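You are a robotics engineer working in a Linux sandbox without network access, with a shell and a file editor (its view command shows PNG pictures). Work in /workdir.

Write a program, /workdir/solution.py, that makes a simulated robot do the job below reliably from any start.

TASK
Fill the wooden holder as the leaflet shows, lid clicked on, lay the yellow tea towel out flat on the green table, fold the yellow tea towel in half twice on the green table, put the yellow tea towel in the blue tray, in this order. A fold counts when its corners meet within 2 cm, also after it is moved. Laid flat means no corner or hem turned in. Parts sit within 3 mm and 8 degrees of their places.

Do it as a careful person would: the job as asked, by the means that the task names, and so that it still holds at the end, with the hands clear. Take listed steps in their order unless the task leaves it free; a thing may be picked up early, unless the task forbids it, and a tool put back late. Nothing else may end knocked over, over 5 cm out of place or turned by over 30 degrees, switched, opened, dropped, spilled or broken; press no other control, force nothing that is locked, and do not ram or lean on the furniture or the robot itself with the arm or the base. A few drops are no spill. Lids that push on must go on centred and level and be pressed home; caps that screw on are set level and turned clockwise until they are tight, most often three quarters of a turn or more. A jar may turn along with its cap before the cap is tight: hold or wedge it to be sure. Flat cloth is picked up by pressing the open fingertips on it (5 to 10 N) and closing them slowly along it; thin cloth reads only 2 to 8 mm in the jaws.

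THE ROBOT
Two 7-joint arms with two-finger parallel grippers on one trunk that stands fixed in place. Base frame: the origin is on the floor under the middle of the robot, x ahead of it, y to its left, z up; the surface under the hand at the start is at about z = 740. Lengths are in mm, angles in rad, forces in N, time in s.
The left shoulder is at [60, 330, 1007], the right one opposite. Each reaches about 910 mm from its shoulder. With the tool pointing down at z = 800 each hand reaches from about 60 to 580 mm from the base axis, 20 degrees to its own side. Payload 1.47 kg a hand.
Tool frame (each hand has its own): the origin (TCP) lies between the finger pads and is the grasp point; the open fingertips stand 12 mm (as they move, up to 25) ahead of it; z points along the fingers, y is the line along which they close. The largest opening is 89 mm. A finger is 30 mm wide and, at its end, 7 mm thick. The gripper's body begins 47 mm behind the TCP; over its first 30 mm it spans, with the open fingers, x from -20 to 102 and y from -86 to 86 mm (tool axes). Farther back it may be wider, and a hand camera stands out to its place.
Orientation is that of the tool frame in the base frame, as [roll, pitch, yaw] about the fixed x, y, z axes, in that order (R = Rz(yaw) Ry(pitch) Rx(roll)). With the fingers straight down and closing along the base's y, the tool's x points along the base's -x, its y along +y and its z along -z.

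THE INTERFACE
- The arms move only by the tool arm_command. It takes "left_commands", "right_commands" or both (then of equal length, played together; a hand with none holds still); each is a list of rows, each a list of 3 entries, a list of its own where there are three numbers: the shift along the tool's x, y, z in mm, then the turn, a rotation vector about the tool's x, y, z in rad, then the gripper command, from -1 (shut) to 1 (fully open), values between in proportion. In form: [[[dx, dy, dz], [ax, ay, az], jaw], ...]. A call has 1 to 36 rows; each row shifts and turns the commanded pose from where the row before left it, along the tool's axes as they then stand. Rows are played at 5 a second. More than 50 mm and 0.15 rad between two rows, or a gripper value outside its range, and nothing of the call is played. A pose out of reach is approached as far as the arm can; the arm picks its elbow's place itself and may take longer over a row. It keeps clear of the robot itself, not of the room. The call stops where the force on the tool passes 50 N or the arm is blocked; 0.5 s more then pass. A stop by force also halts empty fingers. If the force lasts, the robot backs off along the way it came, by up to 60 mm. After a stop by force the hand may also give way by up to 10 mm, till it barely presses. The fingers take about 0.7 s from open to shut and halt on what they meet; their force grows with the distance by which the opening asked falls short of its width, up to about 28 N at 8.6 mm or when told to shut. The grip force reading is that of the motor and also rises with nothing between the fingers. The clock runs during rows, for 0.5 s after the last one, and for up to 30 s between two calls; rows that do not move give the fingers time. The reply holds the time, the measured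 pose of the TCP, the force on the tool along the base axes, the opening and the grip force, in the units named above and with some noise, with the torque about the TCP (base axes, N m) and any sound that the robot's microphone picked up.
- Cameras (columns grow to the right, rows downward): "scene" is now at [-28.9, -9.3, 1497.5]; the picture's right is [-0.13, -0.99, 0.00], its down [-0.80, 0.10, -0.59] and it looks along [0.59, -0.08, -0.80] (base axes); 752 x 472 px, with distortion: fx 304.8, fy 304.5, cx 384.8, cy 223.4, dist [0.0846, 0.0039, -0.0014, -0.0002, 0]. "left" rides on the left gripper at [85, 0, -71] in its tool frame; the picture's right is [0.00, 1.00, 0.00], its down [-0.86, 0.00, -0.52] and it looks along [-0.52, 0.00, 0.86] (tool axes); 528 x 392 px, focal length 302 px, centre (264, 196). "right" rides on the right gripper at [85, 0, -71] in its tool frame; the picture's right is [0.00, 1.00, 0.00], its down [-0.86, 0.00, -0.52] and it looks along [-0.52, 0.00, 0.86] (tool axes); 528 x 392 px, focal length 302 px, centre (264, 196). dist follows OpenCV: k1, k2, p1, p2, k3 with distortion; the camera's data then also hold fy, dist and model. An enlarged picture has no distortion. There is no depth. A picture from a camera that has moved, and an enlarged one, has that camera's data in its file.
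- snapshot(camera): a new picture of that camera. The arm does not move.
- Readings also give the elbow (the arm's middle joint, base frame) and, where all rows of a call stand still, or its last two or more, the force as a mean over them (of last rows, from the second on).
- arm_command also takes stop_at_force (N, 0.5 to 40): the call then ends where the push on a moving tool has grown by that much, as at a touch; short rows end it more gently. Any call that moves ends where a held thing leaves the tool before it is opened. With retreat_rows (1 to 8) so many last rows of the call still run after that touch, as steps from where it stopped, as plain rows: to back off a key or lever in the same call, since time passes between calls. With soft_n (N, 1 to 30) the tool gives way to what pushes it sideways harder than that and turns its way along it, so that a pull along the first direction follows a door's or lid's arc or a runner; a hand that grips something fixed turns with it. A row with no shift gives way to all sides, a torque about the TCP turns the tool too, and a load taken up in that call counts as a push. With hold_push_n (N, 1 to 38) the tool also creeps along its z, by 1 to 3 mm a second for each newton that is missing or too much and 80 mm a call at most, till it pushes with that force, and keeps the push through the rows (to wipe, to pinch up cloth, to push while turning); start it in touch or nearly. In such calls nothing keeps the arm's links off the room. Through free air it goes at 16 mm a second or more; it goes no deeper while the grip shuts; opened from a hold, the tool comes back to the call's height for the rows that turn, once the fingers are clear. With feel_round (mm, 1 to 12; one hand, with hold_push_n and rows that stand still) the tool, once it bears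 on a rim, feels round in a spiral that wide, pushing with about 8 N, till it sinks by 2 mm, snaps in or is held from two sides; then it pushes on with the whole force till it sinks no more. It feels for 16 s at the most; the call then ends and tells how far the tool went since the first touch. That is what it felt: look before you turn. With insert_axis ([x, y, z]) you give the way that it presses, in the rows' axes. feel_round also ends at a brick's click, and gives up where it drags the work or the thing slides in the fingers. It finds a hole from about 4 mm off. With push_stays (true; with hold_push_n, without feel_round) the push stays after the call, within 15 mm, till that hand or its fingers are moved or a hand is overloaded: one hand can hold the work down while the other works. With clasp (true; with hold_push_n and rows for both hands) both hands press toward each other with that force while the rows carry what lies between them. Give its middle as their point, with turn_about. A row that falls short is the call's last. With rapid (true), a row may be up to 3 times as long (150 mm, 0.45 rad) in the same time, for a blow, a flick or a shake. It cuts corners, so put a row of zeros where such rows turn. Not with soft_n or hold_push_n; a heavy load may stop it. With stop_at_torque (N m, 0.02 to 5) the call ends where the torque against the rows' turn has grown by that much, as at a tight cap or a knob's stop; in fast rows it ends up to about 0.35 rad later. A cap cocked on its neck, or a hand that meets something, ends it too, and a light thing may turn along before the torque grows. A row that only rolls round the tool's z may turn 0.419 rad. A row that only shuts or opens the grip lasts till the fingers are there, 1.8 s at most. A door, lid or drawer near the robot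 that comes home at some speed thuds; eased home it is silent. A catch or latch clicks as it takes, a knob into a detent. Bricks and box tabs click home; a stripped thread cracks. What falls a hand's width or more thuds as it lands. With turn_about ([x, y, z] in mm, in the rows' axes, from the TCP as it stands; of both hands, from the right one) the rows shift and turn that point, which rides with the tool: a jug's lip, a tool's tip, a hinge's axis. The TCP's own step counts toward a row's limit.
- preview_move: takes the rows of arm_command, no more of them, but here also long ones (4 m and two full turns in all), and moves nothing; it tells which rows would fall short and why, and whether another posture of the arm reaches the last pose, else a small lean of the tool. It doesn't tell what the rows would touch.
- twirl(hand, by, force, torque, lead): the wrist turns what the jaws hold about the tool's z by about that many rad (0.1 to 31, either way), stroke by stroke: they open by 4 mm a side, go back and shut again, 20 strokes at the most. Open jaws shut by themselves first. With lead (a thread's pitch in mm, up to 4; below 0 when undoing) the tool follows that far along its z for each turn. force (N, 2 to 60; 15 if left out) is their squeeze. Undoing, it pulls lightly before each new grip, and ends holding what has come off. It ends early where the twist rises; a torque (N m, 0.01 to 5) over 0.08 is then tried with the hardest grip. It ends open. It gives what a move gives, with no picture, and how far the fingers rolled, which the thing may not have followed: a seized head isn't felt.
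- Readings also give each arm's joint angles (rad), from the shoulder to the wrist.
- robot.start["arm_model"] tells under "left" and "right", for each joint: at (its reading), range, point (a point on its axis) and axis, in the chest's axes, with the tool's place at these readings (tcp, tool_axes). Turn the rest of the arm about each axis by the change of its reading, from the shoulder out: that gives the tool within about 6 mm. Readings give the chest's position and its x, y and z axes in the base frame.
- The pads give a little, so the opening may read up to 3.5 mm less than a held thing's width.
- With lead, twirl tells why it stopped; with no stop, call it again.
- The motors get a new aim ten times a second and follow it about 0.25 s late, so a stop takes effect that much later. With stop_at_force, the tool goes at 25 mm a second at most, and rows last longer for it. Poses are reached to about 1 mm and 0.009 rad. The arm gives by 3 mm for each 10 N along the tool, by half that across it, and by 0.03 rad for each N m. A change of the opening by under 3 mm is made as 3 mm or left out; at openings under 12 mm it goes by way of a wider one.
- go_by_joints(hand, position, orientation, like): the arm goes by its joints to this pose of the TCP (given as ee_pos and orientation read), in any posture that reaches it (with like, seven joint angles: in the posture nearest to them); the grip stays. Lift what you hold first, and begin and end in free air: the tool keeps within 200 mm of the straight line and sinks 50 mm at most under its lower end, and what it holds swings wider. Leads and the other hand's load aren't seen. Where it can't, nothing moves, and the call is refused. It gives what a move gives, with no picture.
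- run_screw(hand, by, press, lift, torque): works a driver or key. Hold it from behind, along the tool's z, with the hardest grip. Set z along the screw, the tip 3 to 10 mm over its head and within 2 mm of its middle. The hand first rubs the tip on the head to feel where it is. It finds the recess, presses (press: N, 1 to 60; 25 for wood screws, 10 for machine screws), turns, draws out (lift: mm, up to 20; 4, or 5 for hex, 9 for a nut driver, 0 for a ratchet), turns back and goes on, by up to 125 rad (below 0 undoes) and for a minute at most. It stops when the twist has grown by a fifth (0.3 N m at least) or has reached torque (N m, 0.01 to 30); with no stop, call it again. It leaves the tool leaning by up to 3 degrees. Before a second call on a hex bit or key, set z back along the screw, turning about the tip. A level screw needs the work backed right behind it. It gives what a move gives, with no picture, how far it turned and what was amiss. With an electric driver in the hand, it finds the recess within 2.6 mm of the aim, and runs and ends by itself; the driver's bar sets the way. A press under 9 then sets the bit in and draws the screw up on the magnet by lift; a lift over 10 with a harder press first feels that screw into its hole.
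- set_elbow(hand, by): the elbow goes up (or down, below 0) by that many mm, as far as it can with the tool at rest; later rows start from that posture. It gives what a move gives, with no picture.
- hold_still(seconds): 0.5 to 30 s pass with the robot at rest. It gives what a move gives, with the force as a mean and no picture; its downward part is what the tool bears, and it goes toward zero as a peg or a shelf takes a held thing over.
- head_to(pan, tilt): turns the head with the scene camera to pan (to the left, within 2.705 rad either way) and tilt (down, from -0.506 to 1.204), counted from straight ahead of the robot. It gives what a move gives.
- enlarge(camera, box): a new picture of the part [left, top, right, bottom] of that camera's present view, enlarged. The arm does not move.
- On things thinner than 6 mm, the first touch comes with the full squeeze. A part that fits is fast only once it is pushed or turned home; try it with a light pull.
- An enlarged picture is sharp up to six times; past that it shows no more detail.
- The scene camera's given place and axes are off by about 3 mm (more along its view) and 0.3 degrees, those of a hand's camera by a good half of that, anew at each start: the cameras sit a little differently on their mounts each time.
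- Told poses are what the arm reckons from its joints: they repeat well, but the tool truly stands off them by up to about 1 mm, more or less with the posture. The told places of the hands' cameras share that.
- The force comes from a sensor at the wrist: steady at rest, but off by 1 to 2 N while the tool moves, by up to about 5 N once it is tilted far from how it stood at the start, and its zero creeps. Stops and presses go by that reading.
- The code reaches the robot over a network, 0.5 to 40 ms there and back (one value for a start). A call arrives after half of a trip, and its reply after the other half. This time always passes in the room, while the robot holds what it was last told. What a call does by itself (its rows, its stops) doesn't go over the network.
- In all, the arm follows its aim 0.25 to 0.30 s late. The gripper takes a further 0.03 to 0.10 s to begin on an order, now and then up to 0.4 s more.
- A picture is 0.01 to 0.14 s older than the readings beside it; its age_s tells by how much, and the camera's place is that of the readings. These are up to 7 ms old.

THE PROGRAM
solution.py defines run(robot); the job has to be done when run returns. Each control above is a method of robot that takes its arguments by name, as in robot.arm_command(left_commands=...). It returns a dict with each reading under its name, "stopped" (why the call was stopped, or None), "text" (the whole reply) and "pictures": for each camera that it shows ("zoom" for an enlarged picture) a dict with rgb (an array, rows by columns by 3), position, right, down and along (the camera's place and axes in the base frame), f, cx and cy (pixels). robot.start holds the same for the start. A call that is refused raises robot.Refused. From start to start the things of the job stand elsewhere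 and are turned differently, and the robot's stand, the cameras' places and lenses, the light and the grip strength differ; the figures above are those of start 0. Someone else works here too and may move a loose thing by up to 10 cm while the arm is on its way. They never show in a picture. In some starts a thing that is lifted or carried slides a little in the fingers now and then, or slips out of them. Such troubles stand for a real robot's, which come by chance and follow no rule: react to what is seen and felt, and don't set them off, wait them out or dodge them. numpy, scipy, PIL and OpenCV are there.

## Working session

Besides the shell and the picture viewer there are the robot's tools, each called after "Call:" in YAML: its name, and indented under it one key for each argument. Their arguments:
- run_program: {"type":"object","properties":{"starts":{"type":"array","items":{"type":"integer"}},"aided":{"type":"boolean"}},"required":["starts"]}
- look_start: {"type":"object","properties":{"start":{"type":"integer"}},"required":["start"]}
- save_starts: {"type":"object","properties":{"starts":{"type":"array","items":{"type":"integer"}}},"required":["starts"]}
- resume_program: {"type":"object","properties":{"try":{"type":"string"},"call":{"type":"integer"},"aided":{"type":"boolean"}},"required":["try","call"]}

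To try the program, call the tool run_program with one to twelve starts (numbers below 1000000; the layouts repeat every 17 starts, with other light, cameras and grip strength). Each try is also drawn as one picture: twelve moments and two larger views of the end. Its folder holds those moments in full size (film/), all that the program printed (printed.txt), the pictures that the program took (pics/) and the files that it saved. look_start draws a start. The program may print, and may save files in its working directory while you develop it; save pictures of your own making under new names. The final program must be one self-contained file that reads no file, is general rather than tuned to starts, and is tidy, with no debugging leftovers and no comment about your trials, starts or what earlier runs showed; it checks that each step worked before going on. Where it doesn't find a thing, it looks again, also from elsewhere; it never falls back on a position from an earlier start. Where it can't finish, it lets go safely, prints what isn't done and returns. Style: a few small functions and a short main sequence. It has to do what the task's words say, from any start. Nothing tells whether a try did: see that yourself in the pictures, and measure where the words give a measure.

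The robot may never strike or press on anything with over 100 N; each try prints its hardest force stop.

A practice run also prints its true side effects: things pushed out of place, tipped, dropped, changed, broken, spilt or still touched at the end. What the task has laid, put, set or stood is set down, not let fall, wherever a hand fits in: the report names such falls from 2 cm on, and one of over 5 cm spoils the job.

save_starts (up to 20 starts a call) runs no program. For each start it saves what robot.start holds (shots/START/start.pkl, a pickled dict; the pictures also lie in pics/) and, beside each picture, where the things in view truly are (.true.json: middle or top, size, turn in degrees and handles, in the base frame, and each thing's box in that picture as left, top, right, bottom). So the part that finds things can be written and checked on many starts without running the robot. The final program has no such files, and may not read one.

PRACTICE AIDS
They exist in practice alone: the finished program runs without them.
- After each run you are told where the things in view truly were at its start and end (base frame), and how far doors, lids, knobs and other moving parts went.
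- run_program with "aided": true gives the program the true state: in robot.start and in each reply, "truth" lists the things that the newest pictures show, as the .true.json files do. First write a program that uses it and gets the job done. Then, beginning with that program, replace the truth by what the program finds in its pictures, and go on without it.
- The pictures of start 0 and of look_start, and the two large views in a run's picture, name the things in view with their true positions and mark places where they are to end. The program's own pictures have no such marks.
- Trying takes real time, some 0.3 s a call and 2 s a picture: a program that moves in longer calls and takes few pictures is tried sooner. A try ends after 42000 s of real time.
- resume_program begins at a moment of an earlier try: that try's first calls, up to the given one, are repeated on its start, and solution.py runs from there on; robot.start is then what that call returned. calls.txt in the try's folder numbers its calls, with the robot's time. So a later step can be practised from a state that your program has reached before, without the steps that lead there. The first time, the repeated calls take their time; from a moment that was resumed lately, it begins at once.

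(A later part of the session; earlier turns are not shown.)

```bash
cd /workdir/dev; ls; wc -l *.py; cat towel.py
```

```text
base.py
build.sh
cloth.py
cloth0.py
dbg.py
e1.py
e10.py
e11.py
e12.py
e2.py
e3.py
e4.py
e5.py
e6.py
e7.py
e8.py
e9.py
explib.py
fit.py
holder.py
kin.py
m1.py
m10.py
m11.py
m12.py
m13.py
m14.py
m15.py
m16.py
m17.py
m18.py
m19.py
m2.py
m3.py
m4.py
m5.py
m6.py
m7.py
m8.py
m9.py
mock.py
mont.py
off.py
parts.py
towel.py
towel0.py
towel1.py
var.sh
   237 base.py
   123 cloth.py
   140 cloth0.py
    47 dbg.py
    26 e1.py
    32 e10.py
    32 e11.py
    40 e12.py
    34 e2.py
    10 e3.py
    14 e4.py
    19 e5.py
    15 e6.py
    22 e7.py
    40 e8.py
    47 e9.py
    74 explib.py
   103 fit.py
   347 holder.py
    34 kin.py
    29 m1.py
    43 m10.py
     9 m11.py
    23 m12.py
    31 m13.py
     8 m14.py
    10 m15.py
    17 m16.py
    19 m17.py
    17 m18.py
    11 m19.py
    51 m2.py
    20 m3.py
    36 m4.py
    10 m5.py
     9 m6.py
     5 m7.py
    15 m8.py
    28 m9.py
    38 mock.py
    16 mont.py
    36 off.py
   247 parts.py
   382 towel.py
   324 towel0.py
   369 towel1.py
  3239 total


# ---------------------------------------------------------------- handling the towel

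RNG = np.random.default_rng()
TRY = dict(gap=56.0, inset=36.0, force=8, nod=-0.5, until=14, nod1=0.0)


class Lost(Exception):
    """The towel is not in the fingers, or not where it was seen."""


def pinch_pose(hand, xy, outward, gap, leeway=3, least_pitch=0.0):
    """The effort and the hand's pose with the fingertips down at xy, closing across the heading."""
    ahead, choices = bearing(hand, xy), []
    for flip, skew in product((0, np.pi), np.arange(-leeway, leeway + 1) * np.pi / 12):
        twist = wrap(outward + flip + skew - ahead)
        later = twist + wrap(SIDE[hand] * np.pi / 2 - outward) + ahead + SIDE[hand] * 0.5
        way = heading(ahead + twist) * np.sign(np.cos(twist))
        for pitch in np.arange(least_pitch, 0.6, 0.05):
            place = at_height(xy + 12 * np.sin(pitch) * way, TABLE + 15 * np.sin(pitch))
            p = tips_at(pose(xy, 0, ahead + twist, pitch * way), place, gap)
            if abs(twist) < 2.5 and in_reach(hand, raised(p, 50)):
                stoop = pitch * (4 if np.cos(twist) > 0 else 8)
                choices.append((stoop + abs(skew) + 0.3 * max(abs(twist), abs(later)), p))
                break
    return min(choices, key=lambda choice: choice[0], default=(np.inf, None))


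def inside(corner):
    return corner.xy - TRY["inset"] * heading(corner.outward)


def giving_way(hand, xy, other):
    """The lean of a hand that makes room for the other arm, which reaches past it."""
    crowding = np.clip(2 - SIDE[hand] * (xy[1] - other[1]) / 100, 0, 1) * np.clip((other[0] - xy[0]) / 100, 0, 1)
    return 0.6 * crowding * heading(bearing(hand, xy))


def hem_side(left, right):
    """+1 if a hem joins the corners with the cloth on the robot's side of it, -1 if on the far side, else 0."""
    good, line = max(left, right, key=lambda corner: corner.quality), angle_of(left.xy - right.xy)
    slant = wrap(good.outward - line) if good is left else wrap(line + np.pi - good.outward)
    return -np.sign(slant) * (good.quality > 0.3 and abs(abs(slant) - np.pi / 4) < 0.25)


class Towel:
    """Spreads, folds and carries the towel."""

    def __init__(self, rig, table, holder):
        self.rig, self.table, self.front = rig, table, table[0][0]
        self.holder_end = placed(holder, prism(box(*HOLDER[:2]), 0, 0))[:, 1].min()
        self.grid = Map(table[0] - 40, table[1] + 40, 4)
        self.free = np.ones(self.grid.shape, bool)
        self.twist = {}  # for each hand that holds cloth: its heading less that of the corner's tip

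    def observe(self, tag="observe"):
        """The towel as the head sees it with the hands out of the way."""
        rig, (low, high) = self.rig, self.table
        for hand in SIDE:
            rig.park(hand)
        whole = rig.view("scene")
        cloth = Cloth(whole, low - [0, 40], high + [0, 40], 2.5)
        if cloth.area < 5000:
            raise Trouble("the towel is nowhere to be seen")
        frame = cloth.frame()
        bare = ndimage.distance_transform_edt(cloth.grid.value(cloth.mask, self.grid.xy) < 0.5) > 3
        self.free[bare] = self.grid.layer(whole, colours(whole)["green"], TABLE)[bare] > 0.5
        self.free &= ((self.grid.xy > low) & (self.grid.xy < high)).all(-1)
        self.room = (ndimage.distance_transform_edt(self.free) - ndimage.distance_transform_edt(~self.free)) * self.grid.cell
        close = rig.close_view("scene", whole, at_height(frame.mean(0) + 1.15 * (frame - frame.mean(0)), TABLE))
        cloth = self.cloth_in(close, frame.min(0) - 40, frame.max(0) + 40)
        towel_note(tag, close, cloth)
        return cloth

    def cloth_in(self, view, low, high):
        return Cloth(view, np.maximum(low, [self.front - 4, -np.inf]), high)

    def place_for(self, length, width, best_y=0.0, turns=np.radians(np.arange(-20, 21, 4))):
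        """Middle and heading of a free place near the table's front, with the length running away from the robot."""
        middles = Map((self.front + length / 2, -250), (self.front + length / 2 + 90, 250), 5).xy.reshape(-1, 2)
        points = np.stack(np.meshgrid(np.linspace(-0.5, 0.5, 17) * length, np.linspace(-0.5, 0.5, 13) * width), -1)
        choices = []
        for turn in turns:
            clear = self.grid.value(self.room, middles[:, None] + turned(points.reshape(-1, 2), turn)).min(1)
            score = np.minimum(clear, 25) + 0.15 * np.minimum(clear, 50) - 0.2 * middles[:, 0]
            score -= 0.03 * abs(middles[:, 1] - best_y + 200 * turn) + 20 * abs(turn)
            choices.append((score.max(), middles[score.argmax()], turn, clear[score.argmax()]))
        note("place", *max(choices, key=lambda choice: choice[0])[1:])
        return max(choices, key=lambda choice: choice[0])[1:3]

    # -- holding

    def holding(self, hand, xy, z, outward, lean=(0, 0)):
        """The pose at which the held place is there, with its outer side turned that way."""
        now, ahead = self.rig.pose(hand)[3], bearing(hand, xy)
        turn = now + wrap(outward + self.twist[hand] - now)
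        p = upright(hand, xy, TABLE + z + 25, ahead + np.clip(turn - ahead, -2.6, 2.6), lean)
        return tips_at(p, at_height(xy, TABLE + z), 0)

    def tips(self, hand):
        return placed(self.rig.pose(hand), [0, 0, -finger_reach(0)]) - [0, 0, TABLE]

    def holds(self, hand):
        return self.rig.width(hand) > 0.5

    def carry(self, goals, step=25, **options):
        """Moves hands that hold cloth, and checks that they still do."""
        stopped = self.rig.move(goals, step=step, **options)
        if not all(map(self.holds, self.twist)):
            note("LOST", [self.rig.width(hand) for hand in self.twist], self.rig.state["stopped"])
            raise Lost
        if stopped and "stop_at_force" not in options:
            note("stopped", self.rig.state["stopped"][:200])

    def edge(self):
        """How the two hands stand: the middle's x, y and height, the heading from right to left, the spacing."""
        left, right = self.tips("left"), self.tips("right")
        line = np.pi / 2 + wrap(angle_of(left - right) - np.pi / 2)
        return np.array([*(left + right) / 2, line, np.linalg.norm(left - right)])

    def sweep(self, edges, splay=0.0, step=25, leans=None, **options):
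        """Takes the two hands through a list of edges; splay turns the held places from along the edge to ahead."""
        stops, goals = [self.edge()], {hand: [] for hand in SIDE}
        for edge in np.array(edges, float):
            count = 1 + int(np.linalg.norm((edge - stops[-1]) * [1, 1, 1, 300, 0]) / 75)
            stops += list(np.linspace(stops[-1], edge, count + 1)[1:])
        for (x, y, z, line, spacing), (hand, side) in product(stops[1:], SIDE.items()):
            own, other = [x, y] + side * spacing / 2 * np.outer([1, -1], heading(line))
            outward = line - np.pi / 2 + side * (np.pi / 2 - splay)
            lean = turned(leans[hand], line - np.pi / 2) if leans else giving_way(hand, own, other)
            goals[hand].append(self.holding(hand, own, z, outward, lean))
        self.carry(goals, step, **options)

    def pinch(self, grips, gap, until=0, drift=(0, 0)):
        """Presses open fingertips on the cloth and closes them along it; tells whether they all hold it.

        grips gives each hand's pose and the heading of the cloth's edge there. From the gap `until` on the
        fingers shut clear of the table. The hands go `drift` far for each millimetre that a finger closes.
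        """
        rig = self.rig
        for hand, (p, _) in grips.items():
            rig.move({hand: raised(p, 30)}, gap=gap, step=25, rest=1)
            rig.move({hand: raised(p, -8)}, step=5, stop_at_force=4)
        z0, t0 = [round(float(rig.pose(hand)[2] - p[2]), 1) for hand, (p, _) in grips.items()], TAP.t
        if all(rig.pose(hand)[2] < p[2] + 16 for hand, (p, _) in grips.items()):
            closing = [(np.r_[np.multiply(drift, (gap - g) / 2), finger_reach(g) - finger_reach(gap), 0, 0, 0], g)
                       for g in [*np.linspace(gap, until, 10), until]]
            rig.play({hand: [(rig.pose(hand) + shift, g) for shift, g in closing] for hand in grips}, hold_push_n=TRY["force"])
            if until:
                rig.move({hand: raised(rig.pose(hand), 6) for hand in grips})
                rig.move({hand: rig.pose(hand) for hand in grips}, gap=0, rest=1)
        w, t1 = [rig.width(hand) for hand in grips], TAP.t
        rig.move({hand: raised(rig.pose(hand), 16) for hand in grips}, step=8)
        held = all(self.holds(hand) and rig.width(hand) < 22 for hand in grips)
        note("PINCHED", "+".join(grips), gap, until, TRY["force"], "ok" if held else "EMPTY", z0, t1 - t0, w, [rig.width(hand) for hand in grips], *[p[3:] for p, _ in grips.values()])
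        if held:
            self.twist.update({hand: rig.pose(hand)[3] - outward for hand, (_, outward) in grips.items()})
        else:
            rig.move({hand: rig.pose(hand) for hand in grips}, gap=gap, rest=1)
            rig.move({hand: raised(rig.pose(hand), 60) for hand in grips})
        return held

    def release(self, gap=50):
        """Opens the fingers that hold cloth and lifts them off it."""
        rig, hands = self.rig, list(self.twist)
        self.twist = {}
        if hands:
            note("   release at", [self.tips(hand) for hand in hands])
            rig.move({hand: rig.pose(hand) for hand in hands}, gap=gap, rest=2)
            rig.move({hand: raised(rig.pose(hand), 60) for hand in hands}, step=30)

    def put_down(self):
        """After a mishap, lays whatever one hand still holds onto the free middle of the table."""
        for hand in list(self.twist):
            if not self.holds(hand):
                del self.twist[hand]
                self.rig.park(hand)
        for hand in self.twist:
            here, y = self.tips(hand), self.place_for(*TOWEL)[0][1]
            if here[2] > 45 or here[0] < self.front:
                near, far = (self.front + 60, y), (self.front + 290, y)
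                stops = [(here[:2], max(here[2], 300)), (near, 560), (far, 560), (far, 400), (near, 200), (near, 30)]
                self.rig.move({hand: [self.holding(hand, xy, z, SIDE[hand] * 1.2) for xy, z in stops]}, step=25)
        self.release()

    # -- spreading

    def effort(self, hand, corner):
        spot = inside(corner)
        if spot[0] < self.front + 16:
            return np.inf
        cramped = spot[0] > self.front + 45 and self.grid.value(self.room, spot[None])[0] < 30
        return pinch_pose(hand, spot, corner.outward, TRY["gap"])[0] + 8 * cramped

    def choose_pair(self, cloth, chance):
        """Two pointed places for the two hands: true corners if possible, and best the ends of a short hem."""
        efforts = {(hand, k): self.effort(hand, c) for hand in SIDE for k, c in enumerate(cloth.corners)}
        choices = []
        for (i, a), (j, b) in permutations(enumerate(cloth.corners), 2):
            line, apart = angle_of(a.xy - b.xy), np.linalg.norm(inside(a) - inside(b))
            worth = np.tanh(3 * a.quality) + np.tanh(3 * b.quality) + 0.002 * min(apart, 260) + 0.5 * (apart > 430)
            if abs(np.linalg.norm(a.xy - b.xy) - TOWEL[1]) < 25:
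                worth += {1: 2.0, 0: 0.0, -1: 1.0}[hem_side(a, b)]
            worth += 0.3 * np.sin(line) - 0.15 * (efforts["left", i] + efforts["right", j]) + chance * RNG.random()
            if apart > 150 and np.sin(line) > -0.25 and worth > -np.inf:
                choices.append((worth, {"left": a, "right": b}))
        if not choices:
            raise Trouble("the towel is out of reach")
        return max(choices, key=lambda choice: choice[0])[1]

    def pinch_corner(self, hand, corner):
        """Finds the place again with the hand's camera and pinches it up."""
        rig, gap = self.rig, TRY["gap"]
        for _ in range(3):
            p = pinch_pose(hand, inside(corner), corner.outward, gap)[1]
            rig.move({hand: upright(hand, p, TABLE + 150, p[3])}, gap=FULL_GAP, rest=1)
            view = rig.view(hand)
            seen = self.cloth_in(view, corner.xy - 130, corner.xy + 130).like(corner)
            note("pinch", hand, corner.xy, corner.quality, *((seen.xy - corner.xy, seen.quality) if seen else ()))
            keep("hover", view, xy=corner.xy, truth=TAP.truth.get("yellow tea towel"))
            if seen is None or self.effort(hand, seen) == np.inf:
                break
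            corner = seen
            if self.pinch({hand: (pinch_pose(hand, inside(corner), corner.outward, gap)[1], corner.outward)}, gap):
                return
        note("NOT THERE")
        raise Lost

    def lay_forward(self, middle, turn, length, splay, leans=None, nod=0.0):
        """Draws what hangs from the hands over the table's front edge, so that it comes to lie behind them."""
        line, spacing, ahead = turn + np.pi / 2, self.edge()[4], heading(turn)
        start, end = middle - (middle[0] - self.front + 70) / ahead[0] * ahead, middle + (length / 2 - 25) * ahead
        self.sweep([[*start, length + 30, line, spacing], [*start, length / 2, line, spacing]], splay, 30, leans, rest=2)
        leans = leans and {hand: lean + [nod, 0] for hand, lean in leans.items()}
        self.sweep([[*(end - 60 * ahead), 45, line, spacing], [*end, 16, line, spacing]], splay, 20, leans)

    def lay_backward(self, y):
        """Lays what hangs from the hands toward the robot, so that its free end lies open on the far side."""
        spacing, front = self.edge()[4], self.front
        drop = min(TOWEL[0] * TOWEL[1] / (spacing + 40) + 20, TOWEL[0])
        far = front + min(drop + 60, 380)
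        y = min(y, self.holder_end - (190 if spacing > TOWEL[0] else spacing / 2 + 50))
        self.sweep([[far, y, drop + 20, np.pi / 2, spacing]], 0, 30, rest=3)
        stops = [(far - 70, drop - 60), (front + 60, 32)]
        if drop > 370:
            stops[1:] = [(front - 70, 120), (front + 90, 32)]
        self.sweep([[x, y, z, np.pi / 2, spacing - 8] for x, z in stops], -0.6, 20)

    def open_out(self, cloth, chance):
        """Lifts the towel by two corners, pulls it taut and lays it out."""
        corners, (middle, turn) = self.choose_pair(cloth, chance), self.place_for(*TOWEL)
        near, far = sorted(corners, key=lambda hand: corners[hand].xy[0])
        self.pinch_corner(near, corners[near])
        xy, outward = self.tips(near)[:2], self.rig.pose(near)[3] - self.twist[near]
        self.carry({near: self.holding(near, xy, 22, outward, giving_way(near, xy, corners[far].xy))})
        self.pinch_corner(far, corners[far])
        x, y, _, line, spacing = self.edge()
        spacing, high = max(spacing - 10, 170), [self.front + 70, min(middle[1], self.holder_end - 260), 470, np.pi / 2]
        self.sweep([[x, y, 200, line, spacing], [*high, spacing]], 0, 30, rest=2)
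        self.sweep([[*high, 540]], 0, 5, stop_at_force=2.5)
        self.sweep([[*high, self.edge()[4] - 6]])
        spacing, side = self.edge()[4], hem_side(corners["left"], corners["right"])
        towel_peek(self.rig, "stretched", spacing, side)
        if 205 < spacing < TOWEL[1] and side >= 0:
            self.lay_forward(middle, turn, TOWEL[0], np.pi / 4)
        else:
            self.lay_backward(middle[1])
        towel_peek(self.rig, "laid", spacing)
        self.release(TRY["gap"])

    # -- folding

    def aim(self, hand, side, p):
        """Finds the middle of a side again with the hand's camera, and corrects the pose p for it."""
        if p is None:
            note("NOT IN REACH")
            raise Lost
        above = upright(hand, p, TABLE + 280, p[3])
        self.rig.move({hand: above - np.r_[200 * above[4:], 0, 0, 0, 0]}, gap=FULL_GAP, rest=1)
        view = self.rig.view(hand)
        xy = self.cloth_in(view, side.xy - 290, side.xy + 290).middle_of(side)
        note("side", hand, side.xy, None if xy is None else xy - side.xy, side.outward, *towel_state())
        keep("side", view, xy=side.xy, outward=side.outward, truth=TAP.truth.get("yellow tea towel"))
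        if xy is None:
            note("NOT THERE")
            raise Lost
        return p + np.r_[xy - side.xy, 0, 0, 0, 0]

    def pinch_ridge(self, sides, gap, until):
        """Pinches up a ridge across the towel, by the very middles of two sides at once."""
        grips = {}
        for hand, side, pitch in sides:
            p = self.aim(hand, side, pinch_pose(hand, side.xy - 26 * heading(side.outward), side.outward, gap, 0, pitch)[1])
            self.rig.move({hand: raised(p, 40)}, gap=gap, step=30)
            grips[hand] = p, side.outward
        if not self.pinch(grips, gap, until):
            raise Lost

    def drape(self, length, place, leans, nod):
        """Lifts the towel by the held middles of two sides, and lays its two halves down together."""
        x, y, _, line, spacing = self.edge()
        self.sweep([[x, y, length + 30, line, spacing]], 0, 15, leans, rest=2)
        towel_peek(self.rig, "draped", spacing)
        self.lay_forward(*place, length, 0, leans, nod)
        towel_peek(self.rig, "folded", spacing, self.rig.width("left"), self.rig.width("right"))
        self.release(30)

    def halve(self, cloth):
        """The first fold."""
        _, right, _, left = cloth.sides()
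        self.pinch_ridge([("left", left, 0), ("right", right, 0)], 36, 0)
        self.drape(TOWEL[0] / 2, self.place_for(TOWEL[0] / 2, TOWEL[1], 0, (-0.2, 0.2)), {hand: np.zeros(2) for hand in SIDE}, TRY["nod1"])

    def quarter(self, cloth):
        """The second fold, across the first."""
        hems, _, crease, _ = cloth.sides()
        near = "left" if hems.xy[1] > crease.xy[1] else "right"
        self.pinch_ridge([(near, hems, 0.25), (OTHER[near], crease, 0)], 78, TRY["until"])
        leans = {near: np.array([0, -0.25 * SIDE[near]]), OTHER[near]: np.zeros(2)}
        self.drape(TOWEL[1] / 2, self.place_for(TOWEL[1] / 2 + 20, TOWEL[0] / 2, -40), leans, TRY["nod"])

    # -- putting it away

    def find_tray(self):
        """The tray's middle and the heading of its length."""
        view, grid = self.rig.view("scene"), Map(self.table[0] - 60, self.table[1] + 60, 2.5)
        blue = largest_patch(ndimage.binary_opening(grid.layer(view, colours(view)["blue"], TABLE + 22) > 0.5))
        if blue.sum() * grid.cell ** 2 < 20000:
            raise Trouble("the tray is nowhere to be seen")
        frame = cv2.boxPoints(cv2.minAreaRect(np.float32(grid.xy[blue]))).astype(float)
        return frame.mean(0), angle_of(max(frame[1] - frame[0], frame[2] - frame[1], key=np.linalg.norm))

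    def scoop(self, crease):
        """Grips all layers at the middle of the crease: one finger pins them while the other pushes them up."""
        ahead, gap = heading(crease.outward), 78
        spot = crease.xy - 21 * ahead
        p = self.aim("right", crease, pinch_pose("right", spot, crease.outward + np.pi / 2, gap, 0)[1])
        p = tips_at(p - np.r_[0, 0, 0, 0, 0.04 * ahead], placed(p, [0, 0, -finger_reach(gap)]), gap)
        if not self.pinch({"right": (p, crease.outward)}, gap, 0, -ahead) or self.rig.width("right") < 7:
            raise Lost

    def put_away(self, cloth):
        """Draws the folded towel round by its crease, and over the rim into the tray."""
        hand, crease = "right", cloth.sides()[2]
        tray, turn = self.find_tray()
        note("tray", tray, turn, TAP.truth.get("tray"))
        self.scoop(crease)
        outward = -np.pi / 2 + wrap(turn, np.pi)
        start, end = self.tips(hand)[:2], tray - 170 * heading(outward)
        knee = np.array([end[0], start[1]])
        curve = [self.holding(hand, (1 - s) ** 2 * start + 2 * s * (1 - s) * knee + s * s * end, 25,
                              crease.outward + s * (outward - crease.outward)) for s in np.linspace(0, 1, 7)[1:]]
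        self.carry({hand: curve}, 15)
        towel_close(self.rig, "turned", end)
        self.carry({hand: [self.holding(hand, tray + across * heading(outward), z, outward)
                           for across, z in [(-140, 65), (-90, 65), (-30, 50), (35, 20)]]}, 12)
        towel_close(self.rig, "in the tray", tray)
        self.release(40)

    def tidy(self):
        """Spreads the towel, folds it twice and puts it away, going on each time from what is seen of it."""
        stage = None
        for attempt in range(22):
            cloth = self.observe({None: "observe", 1: "fold1", 2: "fold2", 3: "tray"}[stage])
            if stage == 3:
                return
            if stage is None or not cloth.is_folded(stage):
                stage = 0 if cloth.is_folded(0) else None
            note("STAGE", stage)
            if TAP.t > TRY.get("limit", 1e9) and stage is None:
                break
            try:
                if stage is None:
                    self.open_out(cloth, min(0.1 * attempt, 0.8))
                else:
                    (self.halve, self.quarter, self.put_away)[stage](cloth)
                    stage += 1
            except Lost:
                self.put_down()
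                stage = stage or None
        raise Trouble("the towel is not folded and in the tray")
```

```bash
cd /workdir/dev; cat m18.py; python3 m18.py 026 | head -300
```

```text
import sys,re,glob,collections
pre=sys.argv[1]; stat=collections.defaultdict(list)
for run in sorted(glob.glob(f'/workdir/runs/{pre}_*')):
    out=[]; q=0; on=False
    for l in open(run+'/notes.txt'):
        m=re.match(r'\[(\d+) (\d+)s\] +(\S+) ?(.*)',l)
        if not m: continue
        n,t,k,r=m.groups(); w=r.split()
        if k in('OBSERVE','FOLD1','FOLD2','TRAY'): out.append(f'\n  {n} {k[0]}{k[-1]} a{w[1]}')
        elif k=='pinch': q=float(re.search(r'\] ([\d.]+) ',r).group(1))
        elif k=='PINCHED':
            out.append(f'{w[0][0]}{q:.1f}{"+" if w[4]=="ok" else "-"}')
            if q>.3: stat[tuple(w[1:4])].append(w[4]=='ok')
        elif k=='stretched': out.append('S%d'%float(w[0]))
        elif k in('LOST','NOT','stopped','TROUBLE'): out.append(k+n)
    print(run[-7:],' '.join(out).replace('\n  ','| '))
for k in sorted(stat): print(k,sum(stat[k]),'/',len(stat[k]))
start17 | 236 OE a32 l0.1+ r0.2+ S383 | 264 OE a45 l0.1+ r0.7+ S286 | 292 OE a91 r0.4+ l0.6+ S361 | 320 OE a100 l0.1+ r0.4+ S514 | 348 OE a77 NOT350 | 353 OE a78 NOT355 | 358 OE a78 NOT360 | 363 OE a77 NOT365 | 368 OE a77 NOT370 | 373 OE a77 NOT375 | 378 OE a77 NOT380 | 383 OE a78 NOT385 | 388 OE a77 NOT390 | 393 OE a77 NOT395 | 398 OE a77 NOT400 | 403 OE a78 NOT405 | 408 OE a77 NOT410 | 413 OE a77 NOT415 | 418 OE a77 NOT420 | 423 OE a77 NOT425 | 428 OE a77 NOT430 | 433 OE a77 NOT435 TROUBLE435
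start18 | 254 OE a46 r0.1+ l0.7+ S297 | 283 OE a47 r0.0+ l0.7+ S234 | 311 OE a55 l0.7+ r0.1+ S375 | 339 OE a65 r0.1+ NOT348 | 355 OE a70 l0.5+ r0.0+ S427 | 383 OE a68 r0.1+ l0.6+ S370 | 411 OE a62 r0.0+ l0.1+ S368 | 439 OE a64 r0.0+ l0.5+ S258 | 467 OE a51 l0.1+ r0.1+ S394 | 495 OE a67 l0.1+ r0.1+ S218 | 523 OE a53 r0.1+ l0.0+ S497 | 551 OE a80 l0.0+ r0.4+ S189 | 580 OE a55 TROUBLE580
start19 | 220 OE a36 l0.0+ r0.5+ S406 | 248 OE a73 l0.2+ r0.7+ S239 | 276 OE a122 r0.7+ l0.7+ S222 | 305 OE a78 r0.7+ l0.4+ S206 | 333 OE a85 r0.1- r0.3- r0.3- NOT354 | 358 OE a85 r0.1- r0.3- r0.3- NOT379 | 383 OE a85 l0.0+ r0.3+ S272 | 413 OE a46 r0.3+ l0.5+ S242 | 442 OE a54 r0.1+ l0.5+ S370 | 470 OE a63 r0.1- r0.0+ l0.2+ S276 | 506 OE a71 l0.1+ r0.1+ S321 | 536 OE a36 TROUBLE536Traceback (most recent call last):
  File "/workdir/dev/m18.py", line 10, in <module>
    elif k=='pinch': q=float(re.search(r'\] ([\d.]+) ',r).group(1))
                             ^^^^^^^^^^^^^^^^^^^^^^^^^^^^^^^^^^
AttributeError: 'NoneType' object has no attribute 'group'
```

```bash
cd /workdir/dev; sed -i "s/q=float(re.search(r'\\\\] (\[\\\\d.\]+) ',r).group(1))/q=float((re.search(r'\\\\] (-?[\\\\d.]+)',r) or [0,-9])[1])/" m18.py; grep -n "k=='pinch'" m18.py; python3 m18.py 026 | cut -c1-900; cat cloth.py
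```

```text
10:        elif k=='pinch': q=float((re.search(r'\] (-?[\d.]+)',r) or [0,-9])[1])
start17 | 236 OE a32 l0.1+ r0.2+ S383 | 264 OE a45 l0.1+ r0.7+ S286 | 292 OE a91 r0.4+ l0.6+ S361 | 320 OE a100 l0.1+ r0.4+ S514 | 348 OE a77 NOT350 | 353 OE a78 NOT355 | 358 OE a78 NOT360 | 363 OE a77 NOT365 | 368 OE a77 NOT370 | 373 OE a77 NOT375 | 378 OE a77 NOT380 | 383 OE a78 NOT385 | 388 OE a77 NOT390 | 393 OE a77 NOT395 | 398 OE a77 NOT400 | 403 OE a78 NOT405 | 408 OE a77 NOT410 | 413 OE a77 NOT415 | 418 OE a77 NOT420 | 423 OE a77 NOT425 | 428 OE a77 NOT430 | 433 OE a77 NOT435 TROUBLE435
start18 | 254 OE a46 r0.1+ l0.7+ S297 | 283 OE a47 r0.0+ l0.7+ S234 | 311 OE a55 l0.7+ r0.1+ S375 | 339 OE a65 r0.1+ NOT348 | 355 OE a70 l0.5+ r0.0+ S427 | 383 OE a68 r0.1+ l0.6+ S370 | 411 OE a62 r0.0+ l0.1+ S368 | 439 OE a64 r0.0+ l0.5+ S258 | 467 OE a51 l0.1+ r0.1+ S394 | 495 OE a67 l0.1+ r0.1+ S218 | 523 OE a53 r0.1+ l0.0+ S497 | 551 OE a80 l0.0+ r0.4+ S189 | 580 OE a55 TROUBLE580
start19 | 220 OE a36 l0.0+ r0.5+ S406 | 248 OE a73 l0.2+ r0.7+ S239 | 276 OE a122 r0.7+ l0.7+ S222 | 305 OE a78 r0.7+ l0.4+ S206 | 333 OE a85 r0.1- r0.3- r0.3- NOT354 | 358 OE a85 r0.1- r0.3- r0.3- NOT379 | 383 OE a85 l0.0+ r0.3+ S272 | 413 OE a46 r0.3+ l0.5+ S242 | 442 OE a54 r0.1+ l0.5+ S370 | 470 OE a63 r0.1- r0.0+ l0.2+ S276 | 506 OE a71 l0.1+ r0.1+ S321 | 536 OE a36 TROUBLE536
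start20 | 218 OE a42 l0.2+ r0.3+ S187 | 247 OE a69 r0.2+ l0.8+ S220 | 273 OE a61 r0.1+ l0.1+ S200 | 302 OE a29 r0.1+ l0.2+ stopped316 S253 | 330 OE a38 l0.1+ NOT339 | 346 OE a39 l0.2+ NOT355 | 362 OE a39 l0.2+ NOT371 | 378 OE a39 l0.3+ NOT387 | 394 OE a39 r0.1+ l0.3+ S412 | 422 OE a87 l0.1+ r0.6+ S446 | 450 OE a86 r0.1+ l0.3+ S510 | 478 OE a58 l0.3+ r0.4+ S476 | 506 OE a74 l0.3+ r0.7+ stopped520 S223 | 534 OE a120 TROUBLE534
start21 TROUBLE194
start22 | 360 OE a35 r0.1+ l0.0- l0.4- l0.7- NOT391 | 399 OE a39 r0.1+ l0.7+ S276 | 428 OE a39 l0.3+ r0.2+ S267 | 456 OE a56 l0.0+ r0.3+ S226 | 485 OE a50 r0.2+ l0.2+ S464 | 513 OE a80 r0.1+ l0.4+ S244 | 541 OE a118 l0.7+ r0.2+ S195 | 570 OE a75 l0.4+ r0.3+ S236 | 598 OE a80 r0.7+ l0.1+ S216 | 627 OE a33 r0.2+ l0.2+ S264 | 655 OE a41 r0.1+ l0.1+ S256 | 683 OE a69 TROUBLE683
start24 | 214 OE a39 r0.4+ l0.7+ S279 | 243 OE a40 l0.5+ r0.1+ S275 | 271 OE a44 r0.1+ l0.3+ S305 | 300 OE a42 l0.3+ r0.3+ S254 | 329 OE a38 l0.3+ r0.2+ S373 | 357 OE a43 l0.1+ r0.5+ S497 | 385 OE a50 r0.1+ l0.7+ S159 | 414 OE a22 NOT416 | 419 OE a22 NOT421 | 424 OE a22 NOT426 | 429 OE a22 NOT431 | 434 OE a22 NOT436 | 439 OE a22 NOT441 | 444 OE a22 NOT446 | 449 OE a22 NOT451 | 454 OE a22 NOT456 | 459 OE a22 NOT461 | 464 OE a22 NOT466 | 469 OE a22 NOT471 | 474 OE a22 NOT476 | 479 OE a22 NOT481 | 484 OE a22 NOT486 TROUBLE486
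start25 | 282 OE a38 l0.1+ r0.2+ S284 | 310 OE a92 r0.6+ l0.4+ S187 | 338 OE a79 l0.4+ r0.5+ S422 | 366 OE a75 l0.2+ r0.7+ S173 LOST386 TROUBLE393
start27 | 268 OE a45 l0.7+ r0.2+ S386 | 296 OE a62 l0.6+ r0.1+ S460 | 324 OE a76 l0.2+ r0.4+ S363 | 352 OE a48 l0.1+ r0.1+ S347 | 381 OE a42 r0.1+ l0.2+ S381 | 409 OE a33 r0.1+ l0.1+ S453 LOST427 | 436 OE a37 l0.1+ r0.2+ S174 | 465 OE a33 l0.1+ r0.1+ S210 | 493 OE a52 l0.2+ r0.1+ S445 | 521 OE a66 r0.4+ l0.6+ S241 | 549 OE a137 r0.5+ l0.5+ S226 | 578 OE a72 TROUBLE578
start29 | 229 OE a36 r0.1+ l0.1+ S172 | 257 OE a27 l0.1+ NOT266 | 273 OE a12 TROUBLE273
start31 | 212 OE a39 r0.1+ l0.4+ S191 | 241 OE a32 r0.1+ l0.2+ S430 | 269 OE a56 r0.1+ l0.1+ S289 | 297 OE a35 l0.6+ r0.1+ S202 | 326 OE a34 r0.1+ l0.2+ LOST341 | 350 OE a37 r0.1+ l0.1+ S177 stopped368 | 379 OE a31 l0.2+ r0.1+ S287 | 407 OE a59 l0.0+ r0.3+ S407 | 435 OE a42 r0.0- r0.1- r0.1- NOT456 | 460 OE a42 r0.1- r0.1- r0.1- NOT481 | 485 OE a42 r0.0- r0.1- r0.1- NOT506 | 510 OE a42 r0.1- r0.1- r0.0- NOT531 | 535 OE a42 l0.0+ r0.1+ S385 | 563 OE a50 TROUBLE563
start33 | 249 OE a36 r0.1+ l0.1+ S338 | 278 OE a47 l0.1+ r0.2+ S340 | 307 OE a54 r0.1+ l0.7- l0.5+ S434 LOST333 | 342 OE a32 l0.1+ r0.0+ S364 | 370 OE a63 r0.1+ l0.3+ S360 | 398 OE a116 r0.1+ l0.1+ S480 | 426 OE a68 l0.4+ r0.2+ S473 | 454 OE a71 l0.1+ r0.7+ S255 | 482 OE a120 l0.1+ r0.3+ S214 | 510 OE a116 r0.4+ l0.1+ S199 | 539 OE a87 TROUBLE539
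('56.0', '0', '8') 61 / 64


# ---------------------------------------------------------------- seeing the towel

TOWEL = (445.0, 308.0)


@dataclass
class Corner:
    xy: np.ndarray
    outward: float  # heading of its tip
    quality: float  # near 1 for a corner of the hems that lies flat and bare


class Cloth:
    """What a picture shows of the towel, laid onto the table's level."""

    def __init__(self, view, low, high, cell=1.25):
        self.grid = grid = Map(low, high, cell)
        colour, (red, blue) = colours(view), tints(view)

        def layer(image):
            return grid.layer(view, image, TABLE + 1)

        yellow = ndimage.binary_opening(layer(colour["yellow"]) > 0.5, iterations=round(2.5 / cell))
        self.ground = layer(colour["green"] | colour["blue"]) > 0.5
        near_yellow = ndimage.distance_transform_edt(~yellow) * grid.cell < 13
        cloth = (layer((red > -0.14) & (red < 0.5)) > 0.5) & near_yellow
        self.mask = ndimage.binary_fill_holes(largest_patch(ndimage.binary_opening(cloth, iterations=2)))
        self.area = self.mask.sum() * grid.cell ** 2
        self.green, self.blue = layer(colour["green"]) > 0.5, layer(colour["blue"]) > 0.5
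        self.light = np.log(layer(view.rgb[..., 0]) + 6)
        along_x, along_y = np.gradient(ndimage.gaussian_filter(layer(blue), 1))
        self.weave = (along_x + 1j * along_y) ** 4 / (along_x ** 2 + along_y ** 2 + 1e-9)
        self.corners = self.find_corners() if self.area > 1000 and cell < 2 else []

    def outline(self):
        """Points around the towel, a millimetre apart."""
        cells = max(cv2.findContours(np.uint8(self.mask), cv2.RETR_EXTERNAL, cv2.CHAIN_APPROX_NONE)[0], key=len)
        points = ndimage.gaussian_filter1d(self.grid.xy[cells[:, 0, 1], cells[:, 0, 0]], 1.5, axis=0, mode="wrap")
        run = np.r_[0, np.linalg.norm(np.diff(points, axis=0), axis=1).cumsum()]
        return np.column_stack([np.interp(np.arange(run[-1]), run, column) for column in points.T])

    def find_corners(self):
        """The pointed places of the outline, the most corner-like first."""
        points = self.outline()
        back, ahead = np.roll(points, 25, axis=0) - points, np.roll(points, -25, axis=0) - points
        depth = np.linalg.norm(back + ahead, axis=1) * self.grid.value(self.mask, points + (back + ahead) / 3)
        tips = np.flatnonzero((depth > 14) & (depth == ndimage.maximum_filter1d(depth, 41, mode="wrap")))
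        return sorted((self.judge(np.roll(points, -tip, axis=0)) for tip in tips), key=lambda corner: -corner.quality)

    def judge(self, points):
        """Rates the first of the outline's points: straight hems at a right angle, square to the check, no creases."""
        hems = points[6:42], points[:-42:-1][5:]
        ways = [unit(hem[18:].mean(0) - hem[:18].mean(0)) for hem in hems]
        normals = np.array([turned(way, np.pi / 2) for way in ways])
        crooked = max(np.std(hem @ normal) for hem, normal in zip(hems, normals))
        skew, outward = np.arcsin(ways[0] @ ways[1]), angle_of(-ways[0] - ways[1])
        xy = np.linalg.lstsq(normals, [hem.mean(0) @ normal for hem, normal in zip(hems, normals)], rcond=None)[0]
        if np.linalg.norm(xy - points[0]) > 8:
            xy = points[0]
        inside = self.grid.filled(xy + np.array([[5, 5], [48, 5], [38, 38], [5, 48]]) @ ways) & self.mask
        if inside.sum() < 100:
            return Corner(points[0], outward, 0.0)
        square = -(self.weave[inside].sum() * np.exp(-4j * outward)).real / abs(self.weave[inside]).sum()
        bare = self.grid.value(self.ground, xy + np.vstack([np.outer(np.arange(0, 40, 4), a) - 6 * b
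                                                            for a, b in (ways, ways[::-1])])).mean()
        faults = [crooked / 1.0, skew / 0.35, (1 - square) / 0.5, self.light[inside].std() / 0.12, (1 - bare) / 0.3]
        corner = Corner(xy, outward, 1 / (1 + np.sum(np.square(faults))))
        corner.faults = np.array(faults)
        return corner

    def frame(self):
        """The corners of the smallest rectangle around the towel."""
        return cv2.boxPoints(cv2.minAreaRect(np.float32(self.grid.xy[self.mask]))).astype(float)

    def like(self, corner):
        """The place that another picture showed as this corner, or None."""
        def miss(c):
            return np.linalg.norm(c.xy - corner.xy) + 25 * abs(wrap(c.outward - corner.outward)) - 30 * c.quality

        best = min(self.corners, key=miss, default=None)
        if best is not None and miss(best) < 50:
            return best
        near = self.grid.xy[self.mask & (np.linalg.norm(self.grid.xy - corner.xy, axis=-1) < 80)]
        if len(near) > 1000:
            return Corner(near[np.argmax(near @ heading(corner.outward))], corner.outward, 0.0)
        return None

    def tips(self):
        """The outline's four outermost points in the order near left, near right, far right, far left."""
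        frame, points = self.frame(), self.outline()
        ways = [unit(unit(frame[k] - frame[k - 1]) + unit(frame[k] - frame[k - 3])) for k in range(4)]
        ways.sort(key=lambda way: (angle_of(way) - np.pi / 2) % (2 * np.pi))
        return np.array([points[np.argmax(points @ way)] for way in ways])

    def lengths(self):
        """Lengths of the near, right, far and left side."""
        return np.linalg.norm(self.tips() - np.roll(self.tips(), -1, axis=0), axis=1)

    def sides(self):
        """The middles of the near, right, far and left side."""
        middles = (self.tips() + np.roll(self.tips(), -1, axis=0)) / 2
        return [Corner(xy, angle_of(xy - middles[k - 2]), 1.0) for k, xy in enumerate(middles)]

    def middle_of(self, side):
        """Where this picture shows the middle of the side; None if it is not near that place."""
        depth, along = turned(self.grid.xy[self.mask] - side.xy, -side.outward).T
        hem = depth[abs(along) < 15].max(initial=-np.inf)
        if abs(hem) > 35:
            return None
        band = along[(depth < hem - 20) & (depth > hem - 70)]
        shift, length = band.mean(), np.sqrt(12) * band.std()
        note("   band", length, shift)
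        if length > TOWEL[0] - 30:  # a long side's slack is in its far half, where it was let go
            shift -= np.sin(side.outward) * (458 - length) / 2
        return side.xy + turned([hem, shift], side.outward) if abs(shift) < 25 else None

    def is_folded(self, times):
        """Whether the towel has the outline that it should have after so many folds, with nothing turned in."""
        width, depth = [TOWEL[::-1], (TOWEL[1], TOWEL[0] / 2), (TOWEL[0] / 2, TOWEL[1] / 2)][times]
        over = self.lengths() - [width, depth] * 2
        return over.min() > (-14, -16, -25)[times] and over.max() < (20, 20, 35)[times] and self.area > 0.96 * width * depth
```

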